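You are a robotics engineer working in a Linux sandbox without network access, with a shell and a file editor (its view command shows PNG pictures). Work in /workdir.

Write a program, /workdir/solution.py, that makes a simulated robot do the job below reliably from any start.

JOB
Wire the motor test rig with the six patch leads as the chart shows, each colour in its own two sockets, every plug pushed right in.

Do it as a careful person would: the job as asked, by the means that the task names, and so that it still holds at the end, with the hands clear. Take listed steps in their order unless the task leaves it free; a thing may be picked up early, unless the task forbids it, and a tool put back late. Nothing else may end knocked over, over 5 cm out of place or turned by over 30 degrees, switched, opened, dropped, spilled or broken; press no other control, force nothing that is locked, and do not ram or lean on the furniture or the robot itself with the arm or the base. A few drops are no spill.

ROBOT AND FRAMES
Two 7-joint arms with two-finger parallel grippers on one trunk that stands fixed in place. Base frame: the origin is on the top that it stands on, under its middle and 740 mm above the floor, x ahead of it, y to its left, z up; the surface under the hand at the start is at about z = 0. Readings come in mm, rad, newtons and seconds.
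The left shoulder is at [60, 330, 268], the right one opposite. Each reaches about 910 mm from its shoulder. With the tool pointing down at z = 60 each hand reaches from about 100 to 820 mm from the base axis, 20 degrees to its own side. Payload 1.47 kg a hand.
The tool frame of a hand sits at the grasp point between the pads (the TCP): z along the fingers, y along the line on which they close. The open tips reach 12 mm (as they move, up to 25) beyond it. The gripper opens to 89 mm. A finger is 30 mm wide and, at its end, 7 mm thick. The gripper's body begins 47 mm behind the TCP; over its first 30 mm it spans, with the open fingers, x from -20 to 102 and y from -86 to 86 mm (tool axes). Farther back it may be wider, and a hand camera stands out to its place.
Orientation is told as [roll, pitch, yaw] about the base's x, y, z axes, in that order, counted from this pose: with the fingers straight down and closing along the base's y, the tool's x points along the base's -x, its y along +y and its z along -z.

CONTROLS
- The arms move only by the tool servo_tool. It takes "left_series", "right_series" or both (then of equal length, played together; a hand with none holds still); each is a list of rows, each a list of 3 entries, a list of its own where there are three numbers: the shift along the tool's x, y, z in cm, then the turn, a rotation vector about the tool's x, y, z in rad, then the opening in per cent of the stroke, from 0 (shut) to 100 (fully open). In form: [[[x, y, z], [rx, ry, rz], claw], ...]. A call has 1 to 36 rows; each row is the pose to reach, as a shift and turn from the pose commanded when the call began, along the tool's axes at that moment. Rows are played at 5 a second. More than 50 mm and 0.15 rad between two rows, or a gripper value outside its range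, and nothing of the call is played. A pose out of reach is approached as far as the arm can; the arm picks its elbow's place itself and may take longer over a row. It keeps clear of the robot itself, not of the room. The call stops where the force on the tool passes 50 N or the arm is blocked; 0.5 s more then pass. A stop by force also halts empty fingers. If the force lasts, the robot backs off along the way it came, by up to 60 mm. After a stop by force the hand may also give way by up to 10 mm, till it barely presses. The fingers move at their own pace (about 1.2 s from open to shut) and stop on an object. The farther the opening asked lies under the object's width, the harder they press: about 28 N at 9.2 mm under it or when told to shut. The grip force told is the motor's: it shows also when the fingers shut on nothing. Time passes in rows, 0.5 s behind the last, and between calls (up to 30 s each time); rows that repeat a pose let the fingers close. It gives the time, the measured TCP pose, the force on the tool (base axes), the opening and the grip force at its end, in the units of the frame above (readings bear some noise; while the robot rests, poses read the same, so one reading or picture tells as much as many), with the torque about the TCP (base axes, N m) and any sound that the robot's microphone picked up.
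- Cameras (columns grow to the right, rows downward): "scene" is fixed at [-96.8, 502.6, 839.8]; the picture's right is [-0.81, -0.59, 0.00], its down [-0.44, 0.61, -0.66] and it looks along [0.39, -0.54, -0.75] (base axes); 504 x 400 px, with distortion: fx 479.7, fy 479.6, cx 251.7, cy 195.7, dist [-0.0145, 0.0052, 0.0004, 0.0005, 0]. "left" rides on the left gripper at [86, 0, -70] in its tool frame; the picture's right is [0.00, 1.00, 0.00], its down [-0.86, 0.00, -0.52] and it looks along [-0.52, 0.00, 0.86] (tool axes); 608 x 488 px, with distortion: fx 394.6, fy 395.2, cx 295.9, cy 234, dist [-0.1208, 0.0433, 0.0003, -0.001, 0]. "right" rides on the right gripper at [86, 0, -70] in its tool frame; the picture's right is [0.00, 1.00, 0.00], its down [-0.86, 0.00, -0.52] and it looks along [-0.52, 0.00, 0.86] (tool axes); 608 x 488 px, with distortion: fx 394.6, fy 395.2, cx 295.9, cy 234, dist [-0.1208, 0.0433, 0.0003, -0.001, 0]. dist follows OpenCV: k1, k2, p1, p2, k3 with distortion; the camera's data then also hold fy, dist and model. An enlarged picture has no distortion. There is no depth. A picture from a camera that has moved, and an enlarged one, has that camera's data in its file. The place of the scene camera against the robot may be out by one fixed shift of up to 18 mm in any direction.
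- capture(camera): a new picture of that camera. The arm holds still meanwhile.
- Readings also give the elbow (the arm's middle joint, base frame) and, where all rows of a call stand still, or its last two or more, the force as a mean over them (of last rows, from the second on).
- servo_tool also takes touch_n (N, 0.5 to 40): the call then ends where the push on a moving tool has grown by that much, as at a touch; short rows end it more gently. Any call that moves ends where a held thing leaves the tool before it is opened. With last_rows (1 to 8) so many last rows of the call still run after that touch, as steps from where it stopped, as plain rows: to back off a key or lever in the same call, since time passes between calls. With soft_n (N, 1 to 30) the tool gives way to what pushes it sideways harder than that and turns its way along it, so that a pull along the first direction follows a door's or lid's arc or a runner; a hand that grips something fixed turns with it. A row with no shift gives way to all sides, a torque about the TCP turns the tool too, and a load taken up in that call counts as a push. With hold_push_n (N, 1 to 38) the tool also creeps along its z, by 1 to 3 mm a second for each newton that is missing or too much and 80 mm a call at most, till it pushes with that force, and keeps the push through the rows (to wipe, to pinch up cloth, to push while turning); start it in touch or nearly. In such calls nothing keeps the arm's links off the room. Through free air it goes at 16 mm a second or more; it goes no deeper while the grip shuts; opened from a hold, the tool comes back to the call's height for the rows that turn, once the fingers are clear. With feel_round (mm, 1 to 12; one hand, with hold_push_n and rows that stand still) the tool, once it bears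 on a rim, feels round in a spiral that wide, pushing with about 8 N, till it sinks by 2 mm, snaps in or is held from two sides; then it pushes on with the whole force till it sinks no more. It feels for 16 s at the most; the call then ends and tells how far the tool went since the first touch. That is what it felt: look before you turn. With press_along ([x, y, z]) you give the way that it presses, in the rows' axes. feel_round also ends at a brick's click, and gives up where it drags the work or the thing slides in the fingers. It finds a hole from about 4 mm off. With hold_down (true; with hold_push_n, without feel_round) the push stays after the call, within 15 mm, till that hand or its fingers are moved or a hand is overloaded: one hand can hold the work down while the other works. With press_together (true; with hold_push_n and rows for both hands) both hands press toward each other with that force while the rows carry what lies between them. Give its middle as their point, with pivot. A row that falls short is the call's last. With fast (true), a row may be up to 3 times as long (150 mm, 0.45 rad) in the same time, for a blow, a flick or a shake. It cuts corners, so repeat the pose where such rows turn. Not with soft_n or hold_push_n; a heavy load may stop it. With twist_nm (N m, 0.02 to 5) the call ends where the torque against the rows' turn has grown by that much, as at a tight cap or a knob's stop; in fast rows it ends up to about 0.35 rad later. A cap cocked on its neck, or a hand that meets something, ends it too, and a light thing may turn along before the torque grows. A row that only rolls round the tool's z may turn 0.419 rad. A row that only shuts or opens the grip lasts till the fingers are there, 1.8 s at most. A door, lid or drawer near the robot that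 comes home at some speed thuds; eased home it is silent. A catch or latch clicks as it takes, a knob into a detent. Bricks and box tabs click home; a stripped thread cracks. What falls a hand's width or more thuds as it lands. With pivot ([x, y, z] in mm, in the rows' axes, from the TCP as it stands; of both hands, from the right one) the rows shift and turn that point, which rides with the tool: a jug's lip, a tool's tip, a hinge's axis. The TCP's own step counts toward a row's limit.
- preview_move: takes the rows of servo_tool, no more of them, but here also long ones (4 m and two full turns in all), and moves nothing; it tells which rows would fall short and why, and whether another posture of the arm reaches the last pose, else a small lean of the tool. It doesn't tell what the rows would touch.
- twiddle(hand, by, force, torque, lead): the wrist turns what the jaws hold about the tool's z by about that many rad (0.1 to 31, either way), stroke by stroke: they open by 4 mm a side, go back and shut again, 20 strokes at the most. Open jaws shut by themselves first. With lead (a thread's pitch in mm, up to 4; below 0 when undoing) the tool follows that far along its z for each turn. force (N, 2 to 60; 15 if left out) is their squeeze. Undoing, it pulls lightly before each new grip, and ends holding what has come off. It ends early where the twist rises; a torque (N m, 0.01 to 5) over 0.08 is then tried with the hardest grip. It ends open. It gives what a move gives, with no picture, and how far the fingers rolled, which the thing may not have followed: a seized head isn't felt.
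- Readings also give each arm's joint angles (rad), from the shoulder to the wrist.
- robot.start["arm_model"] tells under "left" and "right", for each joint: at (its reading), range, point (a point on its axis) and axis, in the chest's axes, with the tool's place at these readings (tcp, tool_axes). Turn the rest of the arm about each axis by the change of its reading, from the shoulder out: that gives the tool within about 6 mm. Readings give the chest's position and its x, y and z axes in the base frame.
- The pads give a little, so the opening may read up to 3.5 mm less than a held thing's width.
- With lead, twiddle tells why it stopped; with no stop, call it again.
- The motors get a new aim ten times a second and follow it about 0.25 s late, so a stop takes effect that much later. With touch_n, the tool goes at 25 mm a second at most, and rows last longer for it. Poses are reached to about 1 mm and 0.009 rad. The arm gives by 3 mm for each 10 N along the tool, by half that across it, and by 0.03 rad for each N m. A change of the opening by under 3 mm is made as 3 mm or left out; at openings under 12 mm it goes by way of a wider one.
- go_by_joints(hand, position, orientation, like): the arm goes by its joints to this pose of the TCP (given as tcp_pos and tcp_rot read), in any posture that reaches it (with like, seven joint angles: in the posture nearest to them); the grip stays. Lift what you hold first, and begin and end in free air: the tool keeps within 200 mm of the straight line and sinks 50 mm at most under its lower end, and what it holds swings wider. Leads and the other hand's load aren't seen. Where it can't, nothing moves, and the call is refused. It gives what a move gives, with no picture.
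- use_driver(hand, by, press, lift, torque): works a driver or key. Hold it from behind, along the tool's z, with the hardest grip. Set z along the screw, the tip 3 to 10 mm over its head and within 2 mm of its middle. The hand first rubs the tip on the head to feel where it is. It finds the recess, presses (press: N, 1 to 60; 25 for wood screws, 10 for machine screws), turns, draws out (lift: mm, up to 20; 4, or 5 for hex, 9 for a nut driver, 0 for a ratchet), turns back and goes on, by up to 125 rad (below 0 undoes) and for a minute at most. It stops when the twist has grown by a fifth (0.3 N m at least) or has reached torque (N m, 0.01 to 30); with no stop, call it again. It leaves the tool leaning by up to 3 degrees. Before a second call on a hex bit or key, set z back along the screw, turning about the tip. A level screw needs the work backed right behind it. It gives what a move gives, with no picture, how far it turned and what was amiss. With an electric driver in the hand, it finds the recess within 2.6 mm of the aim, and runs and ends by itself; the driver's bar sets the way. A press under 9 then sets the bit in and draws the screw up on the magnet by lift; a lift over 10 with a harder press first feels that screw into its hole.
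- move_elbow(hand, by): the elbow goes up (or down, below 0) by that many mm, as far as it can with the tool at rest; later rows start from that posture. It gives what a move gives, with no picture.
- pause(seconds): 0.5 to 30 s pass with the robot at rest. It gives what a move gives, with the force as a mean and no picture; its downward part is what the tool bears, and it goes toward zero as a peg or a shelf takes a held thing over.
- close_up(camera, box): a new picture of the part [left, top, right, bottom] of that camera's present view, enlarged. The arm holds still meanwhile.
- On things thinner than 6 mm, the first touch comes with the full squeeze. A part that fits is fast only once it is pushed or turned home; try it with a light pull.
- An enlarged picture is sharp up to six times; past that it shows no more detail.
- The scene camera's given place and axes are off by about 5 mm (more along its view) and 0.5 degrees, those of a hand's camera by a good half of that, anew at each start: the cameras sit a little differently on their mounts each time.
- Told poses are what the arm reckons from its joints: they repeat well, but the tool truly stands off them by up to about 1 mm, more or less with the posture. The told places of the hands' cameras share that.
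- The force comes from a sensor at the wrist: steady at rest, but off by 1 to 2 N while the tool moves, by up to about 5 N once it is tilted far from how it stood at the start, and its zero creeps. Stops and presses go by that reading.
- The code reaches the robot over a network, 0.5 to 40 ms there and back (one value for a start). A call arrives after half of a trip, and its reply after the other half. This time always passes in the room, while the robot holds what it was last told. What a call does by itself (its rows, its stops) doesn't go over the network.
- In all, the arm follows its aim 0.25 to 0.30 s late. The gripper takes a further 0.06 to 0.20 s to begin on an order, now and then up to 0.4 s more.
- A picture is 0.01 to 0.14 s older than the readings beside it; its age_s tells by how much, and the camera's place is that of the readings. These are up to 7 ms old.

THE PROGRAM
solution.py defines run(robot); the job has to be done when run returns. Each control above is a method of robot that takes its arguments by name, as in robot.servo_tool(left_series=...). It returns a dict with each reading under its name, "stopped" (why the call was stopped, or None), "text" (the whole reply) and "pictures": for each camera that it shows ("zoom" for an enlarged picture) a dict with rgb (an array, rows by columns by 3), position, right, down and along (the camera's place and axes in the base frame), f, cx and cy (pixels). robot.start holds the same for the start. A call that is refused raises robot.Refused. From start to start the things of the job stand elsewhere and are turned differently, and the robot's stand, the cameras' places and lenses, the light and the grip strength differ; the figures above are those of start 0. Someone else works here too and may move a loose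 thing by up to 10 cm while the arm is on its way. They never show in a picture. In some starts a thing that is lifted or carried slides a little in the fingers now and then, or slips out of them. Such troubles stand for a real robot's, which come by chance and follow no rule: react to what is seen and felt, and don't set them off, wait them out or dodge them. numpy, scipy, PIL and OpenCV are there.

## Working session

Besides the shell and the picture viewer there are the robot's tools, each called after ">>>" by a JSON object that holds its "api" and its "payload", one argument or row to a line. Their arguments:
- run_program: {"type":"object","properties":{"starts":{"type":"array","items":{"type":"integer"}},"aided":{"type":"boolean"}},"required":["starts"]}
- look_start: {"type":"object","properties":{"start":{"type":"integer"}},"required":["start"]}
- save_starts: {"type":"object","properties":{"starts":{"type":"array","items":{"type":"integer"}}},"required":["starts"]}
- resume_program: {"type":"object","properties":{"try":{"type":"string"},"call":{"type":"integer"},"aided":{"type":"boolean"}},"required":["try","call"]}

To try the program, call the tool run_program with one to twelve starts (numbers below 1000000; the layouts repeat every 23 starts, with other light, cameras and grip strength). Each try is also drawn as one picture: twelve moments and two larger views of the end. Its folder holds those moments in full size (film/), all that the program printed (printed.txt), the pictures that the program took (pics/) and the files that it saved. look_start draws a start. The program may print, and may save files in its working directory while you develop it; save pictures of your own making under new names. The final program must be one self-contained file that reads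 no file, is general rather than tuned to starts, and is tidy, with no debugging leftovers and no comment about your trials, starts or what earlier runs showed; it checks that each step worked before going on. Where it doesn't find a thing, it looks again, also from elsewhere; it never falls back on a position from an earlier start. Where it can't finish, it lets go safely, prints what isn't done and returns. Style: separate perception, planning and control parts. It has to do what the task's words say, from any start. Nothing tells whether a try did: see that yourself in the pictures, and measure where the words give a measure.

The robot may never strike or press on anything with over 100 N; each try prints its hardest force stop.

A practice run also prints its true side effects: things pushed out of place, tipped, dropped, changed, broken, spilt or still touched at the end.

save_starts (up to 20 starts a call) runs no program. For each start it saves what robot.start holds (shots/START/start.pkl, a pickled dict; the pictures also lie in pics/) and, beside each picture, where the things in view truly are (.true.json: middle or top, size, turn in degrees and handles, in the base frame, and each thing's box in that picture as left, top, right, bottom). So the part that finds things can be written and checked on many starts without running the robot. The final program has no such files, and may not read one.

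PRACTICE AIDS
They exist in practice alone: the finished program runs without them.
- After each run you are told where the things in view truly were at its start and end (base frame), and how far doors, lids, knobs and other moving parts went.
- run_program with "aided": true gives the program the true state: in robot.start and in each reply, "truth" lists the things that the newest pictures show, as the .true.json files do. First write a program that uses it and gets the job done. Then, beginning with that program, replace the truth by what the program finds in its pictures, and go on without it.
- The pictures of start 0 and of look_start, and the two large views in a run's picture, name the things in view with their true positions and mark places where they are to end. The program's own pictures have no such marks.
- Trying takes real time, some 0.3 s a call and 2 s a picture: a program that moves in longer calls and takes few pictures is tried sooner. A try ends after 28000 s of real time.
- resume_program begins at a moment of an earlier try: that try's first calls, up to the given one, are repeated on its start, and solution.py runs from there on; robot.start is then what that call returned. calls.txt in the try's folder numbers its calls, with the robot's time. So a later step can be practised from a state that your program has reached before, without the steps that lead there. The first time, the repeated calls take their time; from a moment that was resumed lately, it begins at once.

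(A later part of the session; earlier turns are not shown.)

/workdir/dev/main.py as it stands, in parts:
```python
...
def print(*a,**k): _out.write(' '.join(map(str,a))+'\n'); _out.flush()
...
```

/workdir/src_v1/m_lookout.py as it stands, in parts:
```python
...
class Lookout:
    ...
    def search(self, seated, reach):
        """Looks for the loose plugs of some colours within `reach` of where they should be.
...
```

```bash
cd /workdir; python3 dev/show.py 034_start4 100 420 | cut -c1-420; for k in 5 11 14 15 2 3 9; do echo -n "$k: "; grep -h -A1 " press " runs/034_start$k/dbg.txt | grep -B1 "not home" | grep -v "^--" | sed -E 's/\[([0-9]+) [0-9]+s\]/\1/; s/Setback: the (\w+) plug is not home in/\1/' | tr '\n' ' '; echo; done
```

```text
; sh 12
117/201s hanging blue [-12 -20 -133] d003 t169 b3 s0.61; slow plan_catch 18; catch 3.7  slant 62 [-0.4 0. -0.8]; nearer [-0.9 -2.3 -0.3] 2 d004 t171 b2 s0.67; sh 11; descent 6.1 9 4; dep 4.9; stood 5.7
142/268s Setback: the pin didn't go into the socket; descent 8.7 4 2; dep -1.0; feel 9.2 [0.07 1.37] [0.1 0. 0.9]; stood 9.2; IN blue PLUS; inspect 2.9 [3.2 -1.4] d005 t2 b-2 s0.63; dep 4.9; stood 8.9; IN blue OUT A; press 7.0 -0.1; SEATED PLUS 1; press 6.6 2.3
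209/364s Setback: the blue plug is not home in OUT A
218/373s standing blue d006 [-32 -51 54] t0 b0 s0.72; press 2.2 2.1
235/392s Setback: the blue plug is not home in OUT A
244/400s standing blue d007 [-32 -52 53] t0 b0 s0.75
253/409s standing blue d008 [-32 -52 53] t0 b-0 s0.75; g0.13; lift blue right plug 0.4 ; sh 12; inspect 0.8 [0.8 -1.3] d010 t0 b-0 s0.60; dep 4.9; stood 8.3; IN blue OUT A; press 6.3 2.8
300/464s Setback: the blue plug is not home in OUT A
309/473s standing blue d011 [-32 -52 56] t0 b0 s0.72; press 5.9 2.6
328/491s Setback: the blue plug is not home in OUT A
337/500s standing blue d012 [-32 -52 56] t1 b0 s0.73
346/510s standing blue d013 [-32 -52 57] t1 b0 s0.71; g0.25; lift blue right plug 0.3 ; sh 12; inspect 2.4 [-0.0 -1.7] d014 t0 b-0 s0.54; dep 0.3; feel 9.2 [0.59 0.31] [0.4 -0.5 1.6]; stood 8.8; IN blue OUT A; press 6.0 4.6
390/567s Setback: the blue plug is not home in OUT A
399/575s standing blue d015 [-32 -52 57] t1 b1 s0.75; press 5.8 3.7
417/594s Setback: the blue plug is not home in OUT A
5: 896 press 6.4 2.3  black 0 V 921 press 2.5 2.4  black 0 V 1001 press 6.2 2.0  black 0 V 1029 press 2.6 1.6  black 0 V 1094 press 6.8 2.5  black 0 V 1121 press 2.7 2.4  black 0 V 
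11: 875 press -4.0 -4.0  black 0 V 999 press 6.3 2.0  black GROUND 1028 press 2.6 2.0  black GROUND 1093 press 6.6 1.5  black GROUND 1121 press 2.6 1.8  black GROUND 
14: 412 press 2.3 -2.8  blue OUT A 1015 press 6.3 1.4  green OUT B 1039 press 2.6 1.8  green OUT B 1099 press 6.3 3.2  green OUT B 1127 press 3.3 1.0  green OUT B 
15: 160 press -3.9 -3.9  red +12 V 421 press -3.3 -3.3  blue OUT A 518 press -4.0 -4.0  blue OUT A 853 press -4.1 -4.1  yellow POWER 
2: 1087 press 6.2 1.6  blue PLUS 1132 press 2.6 2.8  blue PLUS 
3: 677 press 5.9 4.8  blue PLUS 705 press 5.4 4.8  blue PLUS 875 press -3.6 -3.6  yellow OUT 
9: 845 press 6.9 1.3  white SPEED 891 press 3.4 1.3  white SPEED 
```

```bash
cd /workdir; f(){ grep -A1 "not home" runs/034_start$1/dbg.txt | grep standing | sed -n "$2p" | grep -o "d[0-9][0-9][0-9]"; }; python3 - <<E
import cv2,numpy as np
L=[(4,'d006'),(4,'d015'),(5,'$(f 5 1)'),(11,'$(f 11 2)'),(14,'$(f 14 2)'),(2,'$(f 2 1)'),(3,'$(f 3 1)'),(9,'$(f 9 1)')]
ims=[cv2.imread(f'runs/034_start{k}/{d}_standing.jpg')[:,:800] for k,d in L]; print(L)
cv2.imwrite('view/a.png',cv2.resize(np.vstack([np.hstack(ims[i:i+2]) for i in range(0,8,2)]),None,fx=0.8,fy=0.8,interpolation=cv2.INTER_AREA))
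E
```

```text
[(4, 'd006'), (4, 'd015'), (5, 'd038'), (11, 'd046'), (14, 'd035'), (2, 'd056'), (3, 'd032'), (9, 'd038')]
```

View /workdir/view/a.png

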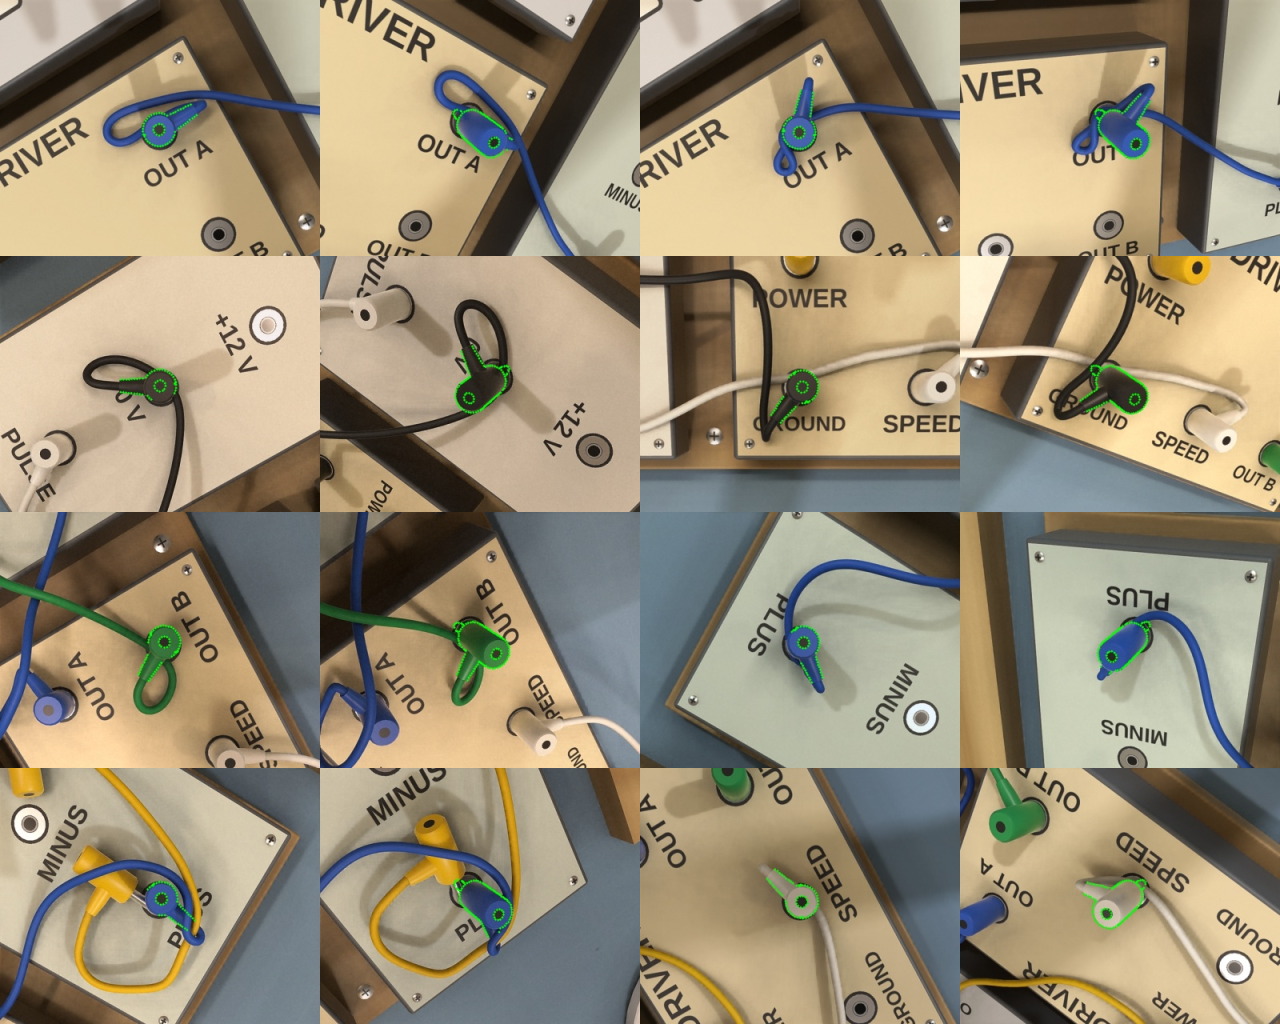

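```bash
cd /workdir; cat > dev/ctx.py <<'E'
import sys,subprocess,re
run,pat=sys.argv[1:3]; b,a=int(sys.argv[3]),int(sys.argv[4])
for k in sys.argv[5:]:
    t=subprocess.run(['python3','dev/show.py',f'{run}_start{k}'],capture_output=True,text=True).stdout.replace('\n',' ¶'); last=-999
    for m in re.finditer(pat,t):
        if m.start()>last+a: print(f'{k}: ..'+t[max(m.start()-b,0):m.end()+a]); last=m.start()
E
python3 dev/ctx.py 034 'press -[34]\.|too far' 330 130 15 11 9 10 | cut -c1-480
```

```text
15: .. red right plug 0.8 ; sh 11 ¶113/206s hanging red [-23 11 -159] d003 t80 b80 s0.71; catch 0.3  slant 20 [-0.9 -0. -0.3]; nearer [0.4 3.1 -0.5] 2 d004 t79 b79 s0.70; sh 11; descent 1.4 6 1; dep 4.7; stood 8.6; IN red +12 V; inspect 3.8 [4.8 0.2] d005 t8 b-8 s0.60; dep 2.3; feel 11 [0.91 -0.01] [0.1 0.2 0.6]; stood 11; IN red IN; press -3.9 -3.9 ¶160/286s Setback: the red plug is not home in +12 V ¶169/294s standing red d006 [22 154 49] t2 b-0 s0.26 ¶174/297s search 
15: ..g-; lift blue right plug 4.1 ; sh 11 ¶369/612s hanging blue [17 -35 -135] d017 t96 b84 s0.70; slow plan_catch 22; catch 3.9  slant 55 [-0.5 -0. -0.8]; nearer [-0.4 0.5 -0.3] 1 d018 t97 b83 s0.77; sh 11; descent 4.9 4 1; dep 5.7; stood 6.3; IN blue OUT A; inspect 2.4 [0.5 1.4] d019 t1 b-0 s0.72; dep 6.1; stood 9.9; IN blue PLUS; press -3.3 -3.3 ¶421/719s Setback: the blue plug is not home in OUT A ¶430/727s standing blue d020 [-31 -52 49] t2 b-1 s0.18 ¶433/731s sear
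15: ..g0.01; lift blue right plug 1.2 ; sh 11 ¶463/778s hanging blue [-12 -10 -140] d022 t87 b51 s0.67; slow plan_catch 19; catch 3.7  slant 20 [0.9 0. 0.3]; nearer [-1.4 1.4 -1.5] 1 d023 t87 b50 s0.79; sh 11; descent 3.0 1 1; dep 8.1; stood 8.0; IN blue OUT A; inspect 2.3 [1.3 -0.6] d024 t1 b1 s0.70; dep 6.4; stood 10; IN blue PLUS; press -4.0 -4.0 ¶518/889s Setback: the blue plug is not home in OUT A ¶527/897s standing blue d025 [-31 -52 49] t1 b1 s0.16 ¶530/901s searc
15: ..ug 2.5 ; sh 11 ¶796/1341s hanging yellow [20 -12 -149] d037 t85 b72 s0.52; catch 2.4  slant 35 [-0.8 -0. -0.5]; nearer [2.4 1.8 0.7] 5 d038 t85 b75 s0.52; sh 11; descent 3.0 9 9; dep 3.9; feel 9.3 [4.75 1.55] [-0.4 0.6 1.1]; stood 9.2; IN yellow POWER; inspect 2.7 [-1.4 1.0] d039 t6 b-1 s0.48; dep 5.7; stood 9.7; IN yellow OUT; press -4.1 -4.1 ¶853/1463s Setback: the yellow plug is not home in POWER ¶862/1471s standing yellow d040 [-32 52 50] t4 b-4 s0.17 ¶865/1475
11: ..]; nearer [0.1 1.7 -0.2] 0 d036 t108 b72 s0.72; sh 11 ¶828/1268s hanging black [7. 6. -115] d037 t88 b-71 s0.57; catch 2.7  slant 0 [1. -0. -0.]; nearer [-2.1 -0.6 -1.6] 2 d038 t87 b-71 s0.67; sh 11; descent 2.1 16 1; dep 4.1; stood 7.3; IN black 0 V; inspect 1.5 [-0.3 0.7] d039 t0 b0 s0.61; dep 5.2; stood 9.2; IN black GROUND; press -4.0 -4.0 ¶875/1360s Setback: the black plug is not home in 0 V ¶884/1368s standing black d040 [-28 154 46] t1 b0 s0.22 ¶887/1372s se
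9: ...2 -2.0 -0.5] 1 d016 t89 b83 s0.78; sh 11; descent 2.8 16 1; dep 8.7; stood 10; IN yellow POWER; inspect 1.7 [1.0 -1.5] d017 t3 b-1 s0.69; dep 1.2; feel 4.8 [4.91 -5.7] [-0.1 0.1 8.]; stood 3.7 ¶431/688s Setback: the pin didn't go into the socket; inspect 0.7 [-6.9 -3.4] d018 t17 b-4 s0.40 ¶439/700s Setback: the plug has turned too far in the fingers; inspect 0.7 [-6.4 -2.5] d019 t14 b-3 s0.49 ¶447/712s Setback: the plug has turned too far in the fingers ¶463/730
10: ...78; g1.38; lift green right plug 3.4 ; sh 11 ¶157/244s hanging green [-4. -23 -143] d005 t97 b82 s0.60; catch 2.1  slant 35 [-0.8 -0. -0.5]; nearer [-0.8 1.6 -1.2] 1 d006 t97 b81 s0.69; sh 11; descent 4.9 10 24; dep 7.2; stood 10; IN green OUT B; inspect 2.3 [-5.5 -0.4] d007 t16 b-4 s0.73 ¶191/319s Setback: the plug has turned too far in the fingers; inspect 1.9 [-5.3 -0.5] d008 t16 b-4 s0.73 ¶201/334s Setback: the plug has turned too far in the fingers; inspect
10: .. dep 7.2; stood 10; IN green OUT B; inspect 2.3 [-5.5 -0.4] d007 t16 b-4 s0.73 ¶191/319s Setback: the plug has turned too far in the fingers; inspect 1.9 [-5.3 -0.5] d008 t16 b-4 s0.73 ¶201/334s Setback: the plug has turned too far in the fingers; inspect 2.0 [-5.2 -0.7] d009 t17 b-4 s0.72 ¶211/349s Setback: the plug has turned too far in the fingers ¶224/361s search green -15,-179 .73 [] ¶233/372s standing green d010 [-82 -52 51] t2 b-0 s0.22 ¶233/372s Setback: 
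```

```bash
cd /workdir; python3 - <<'E'
import re
for k in [1,2,3,4,5,9,10,11,14,15,18,20]:
    out=[]
    for l in open(f'runs/034_start{k}/dbg.txt'):
        if m:=re.search(r'hanging (\w+).*tilt (\d+) boot (-?\d+)',l): out.append(f'|{m[1][:3]} t{m[2]}b{m[3]}')
        elif m:=re.search(r' IN \w+ (.*)',l): out.append(m[1].replace(' ',''))
        elif m:=re.search(r'press (\S+) (\S+)',l): out.append('ok' if -2.5<float(m[2])<0.8 else 'X' if float(m[2])>0 else '-')
    print(k,re.sub(r'( OUTA X X){2,}',' ...',' '.join(out)).replace(' ok ok','.'))
E
```

```text
1 |whi t93b83 SPEED PULSE. |gre t81b81 |gre t81b-54 |gre t107b72 OUTB MINUS. |yel t78b78 POWER OUT. |red t51b45 IN +12V ok  ok |bla t26b24 GROUND |bla t99b56 GROUND 0V. |blu t88b86 |blu t115b65 PLUS
2 |yel t96b80 POWER OUT. |whi t52b52 |whi t110b53 PULSE SPEED. |bla t125b53 |bla t125b53 GROUND 0V. |blu t92b87 |blu t124b28 PLUS OUTA X ok X
3 |red t80b80 IN +12V ok  ok |blu t70b-66 |blu t64b-59 OUTA |blu t109b67 |blu t117b52 |blu t121b47 |blu t65b49 |blu t119b49 PLUS |blu t105b48 OUTA PLUS ok X X PLUS ok |yel t106b62 OUT POWER - |yel t101b72 POWER OUT.
4 |blu t169b3 PLUS OUTA ok X X ... OUTA
5 |whi t94b86 SPEED PULSE. |gre t56b56 OUTB MINUS. |blu t111b69 OUTA PLUS. |yel t104b76 |yel t137b-15 |yel t76b32 POWER |yel t74b74 POWER OUT. |bla t55b52 GROUND 0V ok X X 0V X X 0V X X
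9 |blu t130b50 |blu t124b53 PLUS OUTA. |gre t82b82 OUTB MINUS. |yel t90b82 POWER |yel t132b39 |yel t137b-10 POWER OUT. |red t87b80 IN +12V ok  ok |whi t154b15 SPEED PULSE X ok X SPEED ok |bla t170b8 GROUND 0V.
10 |gre t97b82 OUTB |gre t88b55 OUTB MINUS. |yel t95b85 POWER OUT. |whi t83b13 SPEED PULSE. |blu t16b16 OUTA PLUS.
11 |red t122b58 IN +12V ok  ok |blu t151b29 OUTA PLUS. |gre t59b52 OUTB MINUS. |yel t85b85 POWER OUT. |whi t96b83 |whi t137b42 SPEED PULSE. |bla t108b72 |bla t88b-71 0V GROUND - |bla t103b-69 0V GROUND ok X X GROUND X X
14 |whi t93b49 PULSE SPEED. |red t145b34 +12V IN.  |blu t115b-1 OUTA PLUS - |blu t95b25 |blu t94b25 |blu t93b24 |blu t94b25 |blu t94b26 |blu t94b24 |blu t94b25 |blu t94b25 |blu t94b25 OUTA PLUS. |gre t95b84 MINUS OUTB ok X X OUTB X X OUTB
15 |red t80b80 +12V IN - |red t85b67 |red t110b70 IN +12V ok  ok |blu t96b84 OUTA PLUS - |blu t87b51 OUTA PLUS - |blu t107b73 OUTA PLUS. |gre t41b35 OUTB MINUS. |yel t85b72 POWER OUT - |yel t92b51 POWER OUT.
18 |red t80b80 IN +12V ok  ok |blu t95b85 OUTA PLUS. |gre t113b-1 |gre t84b22 OUTB MINUS. |yel t100b5 POWER OUT. |whi t57b56 SPEED PULSE. |bla t72b72 0V GROUND. ok
20 |blu t60b60 |blu t76b54 PLUS OUTA. |gre t121b59 |gre t84b41 OUTB MINUS. |yel t47b47 |yel t98b65 OUT POWER. |red t96b83 IN +12V ok  ok |whi t111b-3 SPEED PULSE. |bla t76b41 GROUND 0V. ok
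```

```bash
cd /workdir; python3 dev/ctx.py 034 'no way to take' 360 10 2 | cut -c1-400 | sed -n '1p;3p;5p'; python3 dev/ctx.py 034 'something stops' 200 30 2 10 | cut -c1-260; python3 dev/ctx.py 034 'neither camera' 120 30 10 | head -2
```

```text
2: .. s0.75; g- ¶360/545s measure green d015 [131 -386 14] t138 b-39 s0.74; g-; lift green right cable 13  ¶360/545s Setback: something stops the fingers 25 mm too high ¶372/564s search green 133,-386 .73 -49,-384 .71 [] ¶381/575s measure green d016 [132 -386 14] t138 b-39 s0.74; g- ¶391/590s measure green d017 [-47 -384 12] t121 b-9 s0.74; g- ¶391/590s Setback: no way to take the green
2: ..] ¶721/1066s measure red d031 [-25 394 8.] t76 b-0 s0.79; g- ¶732/1087s measure red d032 [160 346 6.3] t92 b-11 s0.71; g- ¶732/1087s Setback: no way to take the red lead ¶736/1094s search red -26,394 .76 160,346 .64 [] ¶747/1110s measure red d033 [-26 394 7.2] t75 b-1 s0.77; g- ¶757/1128s measure red d034 [160 346 5.7] t91 b-12 s0.72; g- ¶757/1128s Setback: no way to take the red l
2: .. ¶771/1149s measure red d035 [-25 394 7.3] t75 b-1 s0.77; g- ¶781/1167s measure red d036 [160 346 5.8] t91 b-11 s0.73; g- ¶781/1167s Setback: no way to take the red lead ¶785/1174s search red -26,393 .79 160,346 .64 [] ¶794/1187s measure red d037 [-25 394 7.4] t75 b-1 s0.76; g- ¶804/1205s measure red d038 [160 346 5.9] t92 b-11 s0.73; g- ¶804/1205s Setback: no way to take the red l
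2: ..34,-387 .71 -49,-386 .65 [] ¶130/225s measure green d003 [-48 -382 12] t123 b-9 s0.76; g- ¶140/237s measure green d004 [132 -384 14] t138 b-39 s0.75; g-; lift green right cable 13  ¶140/237s Setback: something stops the fingers 24 mm too high ¶1
2: ..31,-387 .75 -49,-382 .71 [] ¶317/486s measure green d012 [131 -387 14] t138 b-39 s0.75; g- ¶327/501s measure green d013 [-48 -382 12] t121 b-8 s0.74; g-; lift green right cable 13  ¶327/501s Setback: something stops the fingers 23 mm too high ¶3
2: ..48,-384 .76 134,-387 .56 [] ¶350/533s measure green d014 [-48 -383 11] t122 b-9 s0.75; g- ¶360/545s measure green d015 [131 -386 14] t138 b-39 s0.74; g-; lift green right cable 13  ¶360/545s Setback: something stops the fingers 25 mm too high ¶3
2: ..-386 .75 -49,-384 .74 [] ¶841/1263s measure green d041 [132 -386 14] t138 b-39 s0.75; g- ¶852/1280s measure green d042 [-47 -383 12] t120 b-9 s0.74; g-; lift green right cable 13  ¶852/1280s Setback: something stops the fingers 23 mm too high ¶8
2: ..-385 .76 -48,-383 .75 [] ¶900/1353s measure green d045 [134 -385 14] t138 b-39 s0.76; g- ¶910/1368s measure green d046 [-46 -384 12] t120 b-9 s0.73; g-; lift green right cable 14  ¶910/1368s Setback: something stops the fingers 25 mm too high ¶9
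10: ..75 97,-278 .72 [blue>yellow] ¶406/617s measure blue d019 [-79 -290 28] t75 b-16 s0.76; g0.98 ¶415/629s measure blue d020 [97 -279 27] t90 b2 s0.79; g7.3; lift blue right cable 6.1  ¶415/629s Setback: something stops the fingers 4 mm too high ¶43
10: ..96,-279 .78 [blue>yellow] ¶463/720s measure blue d022 [-80 -291 28] t75 b-16 s0.74; g1.06 ¶472/732s measure blue d023 [96 -280 26] t91 b-12 s0.78; g6.56; lift blue right cable 5.7  ¶472/732s Setback: something stops the fingers 3 mm too high ¶49
10: ..-0.0; SEATED OUT 4 ¶634/993s search blue [] ¶652/1004s search blue 62,62 .76 61,-71 .74 [] ¶661/1016s measure blue d031 [60 -71 50] t68 b64 s0.71; g2.08; lift blue right plug 2.8  ¶666/1026s Setback: something stops the fingers 7 mm too high ¶67
10: ..4 .60 | white 49,285 .79 16,153 .52 | blue 62,62 .71 60,-73 .66 [black>white, white>black] ¶687/1064s measure blue d033 [60 -71 50] t68 b64 s0.68; g1.35; lift blue right plug 3.9  ¶690/1070s Setback: something stops the fingers 10 mm too high ¶7
10: .. 145,230 .68 [black>red] ¶969/1534s measure black d047 [-21 283 26] t91 b-10 s0.74; g1.65 ¶980/1552s measure black d048 [144 229 5.6] t89 b-0 s0.68; g-; lift black left cable 5.1  ¶980/1552s Setback: something stops the fingers 4 mm too high ¶99
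10: ..29 .69 -20,282 .69 [] ¶1026/1628s measure black d050 [-19 282 26] t90 b-11 s0.74; g1.64 ¶1036/1644s measure black d051 [146 229 5.7] t91 b-1 s0.67; g-; lift black left cable 5.6  ¶1036/1644s Setback: something stops the fingers 3 mm too high ¶10
10: ..46,229 .72 [black>red] ¶1060/1681s measure black d052 [-20 282 26] t90 b-10 s0.74; g1.64 ¶1069/1694s measure black d053 [146 229 5.8] t90 b1 s0.67; g-; lift black left cable 5.9  ¶1069/1694s Setback: something stops the fingers 4 mm too high ¶10
10: ...82 [white>black, white>red, black>white] ¶445/692s measure red d021 [21 358 25] t90 b1 s0.76; g1.45 ¶445/692s Setback: neither camera can be brought there ¶454/708
10: ..ite, white>black, white>red, black>white] ¶501/786s measure red d024 [21 358 25] t89 b1 s0.75; g1.45 ¶501/786s Setback: neither camera can be brought there ¶511/804
```

```bash
cd /workdir; python3 - <<E
import cv2,numpy as np,glob
L=[(2,'d015'),(2,'d017'),(2,'d031'),(2,'d032'),(10,'d020'),(10,'d048')]
ims=[cv2.imread(glob.glob(f'runs/034_start{k}/{d}_*.jpg')[0])[:,:800] for k,d in L]
cv2.imwrite('view/a.png',cv2.resize(np.vstack([np.hstack(ims[i:i+2]) for i in range(0,6,2)]),None,fx=0.7,fy=0.7,interpolation=cv2.INTER_AREA))
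E
```

```text
(no output)
```

View /workdir/view/a.png

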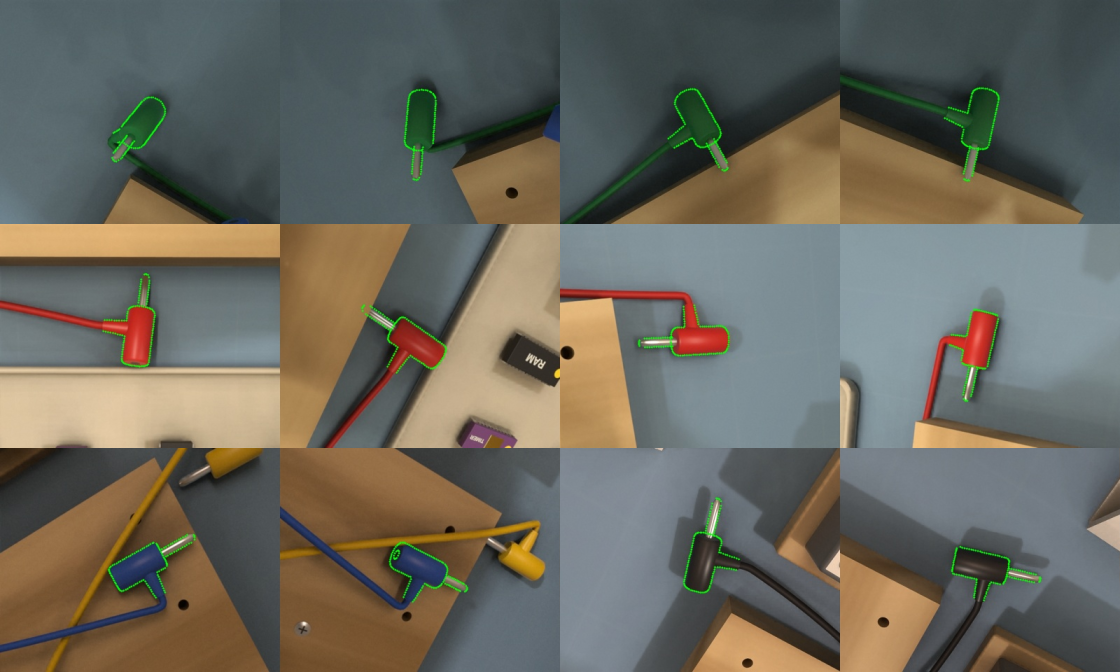

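```bash
cd /workdir; python3 dev/ctx.py 034 'fell \d+' 150 105 1 3 9 14 15 18 20 | cut -c1-290; grep -h -A3 "was stopped: " runs/034_start{1,5}/dbg.txt | grep -v raise | cut -c1-330; python3 dev/ctx.py 034 "can't hold" 260 5 20 | head -1;  python3 dev/ctx.py 034 "no room" 150 25 10 18 20
```

```text
1: ..feel 2.5 [-0.84 6.51] [5.3 -13 0.]; stood 5.6 ¶304/506s Setback: the pin didn't go into the socket; descent 0.4 15 1 ¶305/507s Setback: the left hand fell 8 mm and 0.02 rad short: None; descent 0.4 15 1 ¶306/512s Setback: the left hand fell 13 mm and 0.08 rad s
3: ..9 s0.46; catch 1.1  slant 20 [-0.9 -0. -0.3]; nearer [-1.3 -1.5 -1.6] 3 d023 t118 b49 s0.52; sh 12; descent 3.3 11 1 ¶493/872s Setback: the left hand fell 6 mm and 0.01 rad short: None; descent 3.2 6 1 ¶499/891s Setback: the left hand fell 5 mm and 0.00 rad sho
3: ..7.0; IN blue PLUS ¶516/917s Setback: the right arm has no way to get there; inspect 3.2 [-10 5.7] d024 t31 b31 s0.40 ¶528/942s Setback: the left hand fell 14 mm and 0.10 rad short: None ¶542/963s search blue -23,-32 .68 [] ¶551/972s standing blue d025 [-77 -153 
9: ..slant 55 [-0.5 -0. -0.8]; nearer [-0.6 -0.8 -0.1] 1 d023 t133 b39 s0.66; sh 11; descent 2.1 12 1; dep 5.7; stood 8.3 ¶519/821s Setback: the left hand fell 5 mm and 0.02 rad short: None ¶540/853s hanging yellow [10 -5. -136] d024 t137 b-10 s0.62; catch 2.8  slan
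14: ..84 s0.60; catch 2.3  slant 35 [-0.8 -0. -0.5]; nearer [-0.3 -3.9 -0.7] 2 d033 t96 b84 s0.77; sh 11; descent 3.1 3 1 ¶940/1395s Setback: the left hand fell 4 mm and 0.01 rad short: None; descent 3.4 6 2 ¶946/1414s Setback: the right hand fell 4 mm and 0.01 rad s
15: ..t85 b67 s0.72; catch 0.5  slant 0 [-1. 0. -0.]; nearer [-1.2 0.4 -0.9] 1 d010 t84 b67 s0.72; sh 11; descent 2.5 14 1 ¶217/364s Setback: the left hand fell 10 mm and 0.03 rad short: None; descent 1.6 16 1 ¶221/381s Setback: the left hand fell 10 mm and 0.03 rad s
18: ..b-1 s0.52; catch 1.8  slant 55 [0.5 -0.2 0.7]; nearer [-2.0 1.6 -0.8] 2 d014 t113 b-1 s0.61; sh 11; descent 2.1 4 16 ¶371/585s Setback: the left hand fell 64 mm and 0.64 rad short: stopped in row 5 (left hand): the held thing left the tool; the commanded pose is
20: ...5 -1.1 1.1] 2 d011 t122 b58 s0.80; sh 11; descent 5.9 6 4; dep -0.4; feel 9.0 [2.01 -0.33] [-3.6 4. -1.]; stood 9.0 ¶299/487s Setback: the left hand fell 7 mm and 0.01 rad short: None ¶319/517s hanging green [22 -9. -154] d012 t84 b41 s0.71; catch 3.4  slant 5
sol.Setback: the left arm was stopped: stopped (left hand): the held thing left the tool; the commanded pose is now the measured one

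END 10 checked 0 sim 1704 real 2496 cpu 290
--
Setback: the right arm was stopped: stopped (right hand): the arm was blocked (forearm on something outside); the commanded pose is now the measured one
[125 219s] hanging white [  10.  -26. -162.] d003 at [ -1.    2.3 278.7] tilt 94 boot 86 score 0.72
[125 219s] catch 0.4 [369.87  49.86 284.48  -0.07  -1.29   1.64] slant 20 [-0.94  0.   -0.34] 
[133 232s] nearer [-0.57 -2.24 -1.6 ] 2 d004 at [ 42.3  83.9 275.9] tilt 92 boot 87 score 0.62
--
sol.Setback: the left arm was stopped: stopped (left hand): the held thing left the tool; the commanded pose is now the measured one

END 9 checked 0 sim 1703 real 2358 cpu 245
20: ...3 0.2; SEATED PULSE 10 ¶838/1339s search black 155,263 .72 87,238 .61 [] ¶850/1357s measure black d035 [154 264 5.9] t84 b1 s0.71; g1.83; lift black left plug 2.9 ; sh 11 ¶859/1375s Setback: the left arm has no room to go on ¶859/1375s Setback: the left hand can't hold the 
10: ..] t27 b-24 s0.35 ¶730/1162s measure white d036 [50 284 28] t75 b6 s0.80; g1.05; lift white left plug 2.6 ; sh 12 ¶737/1176s Setback: the left arm has no room to go on ¶753/1204s hang
18: ... 0. 0.]; nearer [-0.3 -3.9 0.2] 2 d008 t95 b85 s0.65; sh 11; descent 2.5 16 8; dep 7.3; stood 10; IN blue OUT A ¶257/409s Setback: the right arm has no room to go on; inspect 2.1 [1
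20: .. 87,238 .61 [] ¶850/1357s measure black d035 [154 264 5.9] t84 b1 s0.71; g1.83; lift black left plug 2.9 ; sh 11 ¶859/1375s Setback: the left arm has no room to go on ¶859/1375s Setb
```

```bash
cd /workdir; wc -l src/*.py dev/*.py; ls runs | tail -20
```

```text
   134 src/a_head.py
    51 src/a_station.py
    58 src/b_view.py
   137 src/c_rig.py
   264 src/d_plug.py
   207 src/e_leads.py
    81 src/e_tangle.py
    56 src/e_zhang.py
    82 src/f_chart.py
   205 src/g_arm.py
   102 src/h_moves.py
   160 src/i_grasp.py
   206 src/j_carry.py
   210 src/j_pair.py
   133 src/k_control.py
   125 src/l_cell.py
   141 src/m_lookout.py
   210 src/n_handwork.py
   313 src/o_job.py
    56 dev/base.py
     6 dev/ctx.py
    67 dev/dbg.py
    28 dev/e1.py
    48 dev/e10.py
     9 dev/e11.py
    28 dev/e12.py
    34 dev/e13.py
    26 dev/e14.py
    23 dev/e15.py
    17 dev/e16.py
    22 dev/e17.py
    24 dev/e18.py
     9 dev/e19.py
    25 dev/e2.py
    54 dev/e20.py
    21 dev/e3.py
    28 dev/e4.py
    34 dev/e5.py
    20 dev/e6.py
    28 dev/e7.py
    20 dev/e8.py
    18 dev/e9.py
     4 dev/ed.py
    26 dev/kin.py
     2 dev/lim.py
    53 dev/main.py
    14 dev/mont.py
    14 dev/old_fit_held.py
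    24 dev/rec.py
    18 dev/show.py
    10 dev/t.py
    25 dev/t2.py
    38 dev/t3.py
    11 dev/t4.py
     9 dev/x.py
    39 dev/y.py
  3807 total
032_start0
032_start12
032_start20
032_start3
032_start6
033_start0
033_start12
033_start6
034_start1
034_start10
034_start11
034_start14
034_start15
034_start18
034_start2
034_start20
034_start3
034_start4
034_start5
034_start9
```

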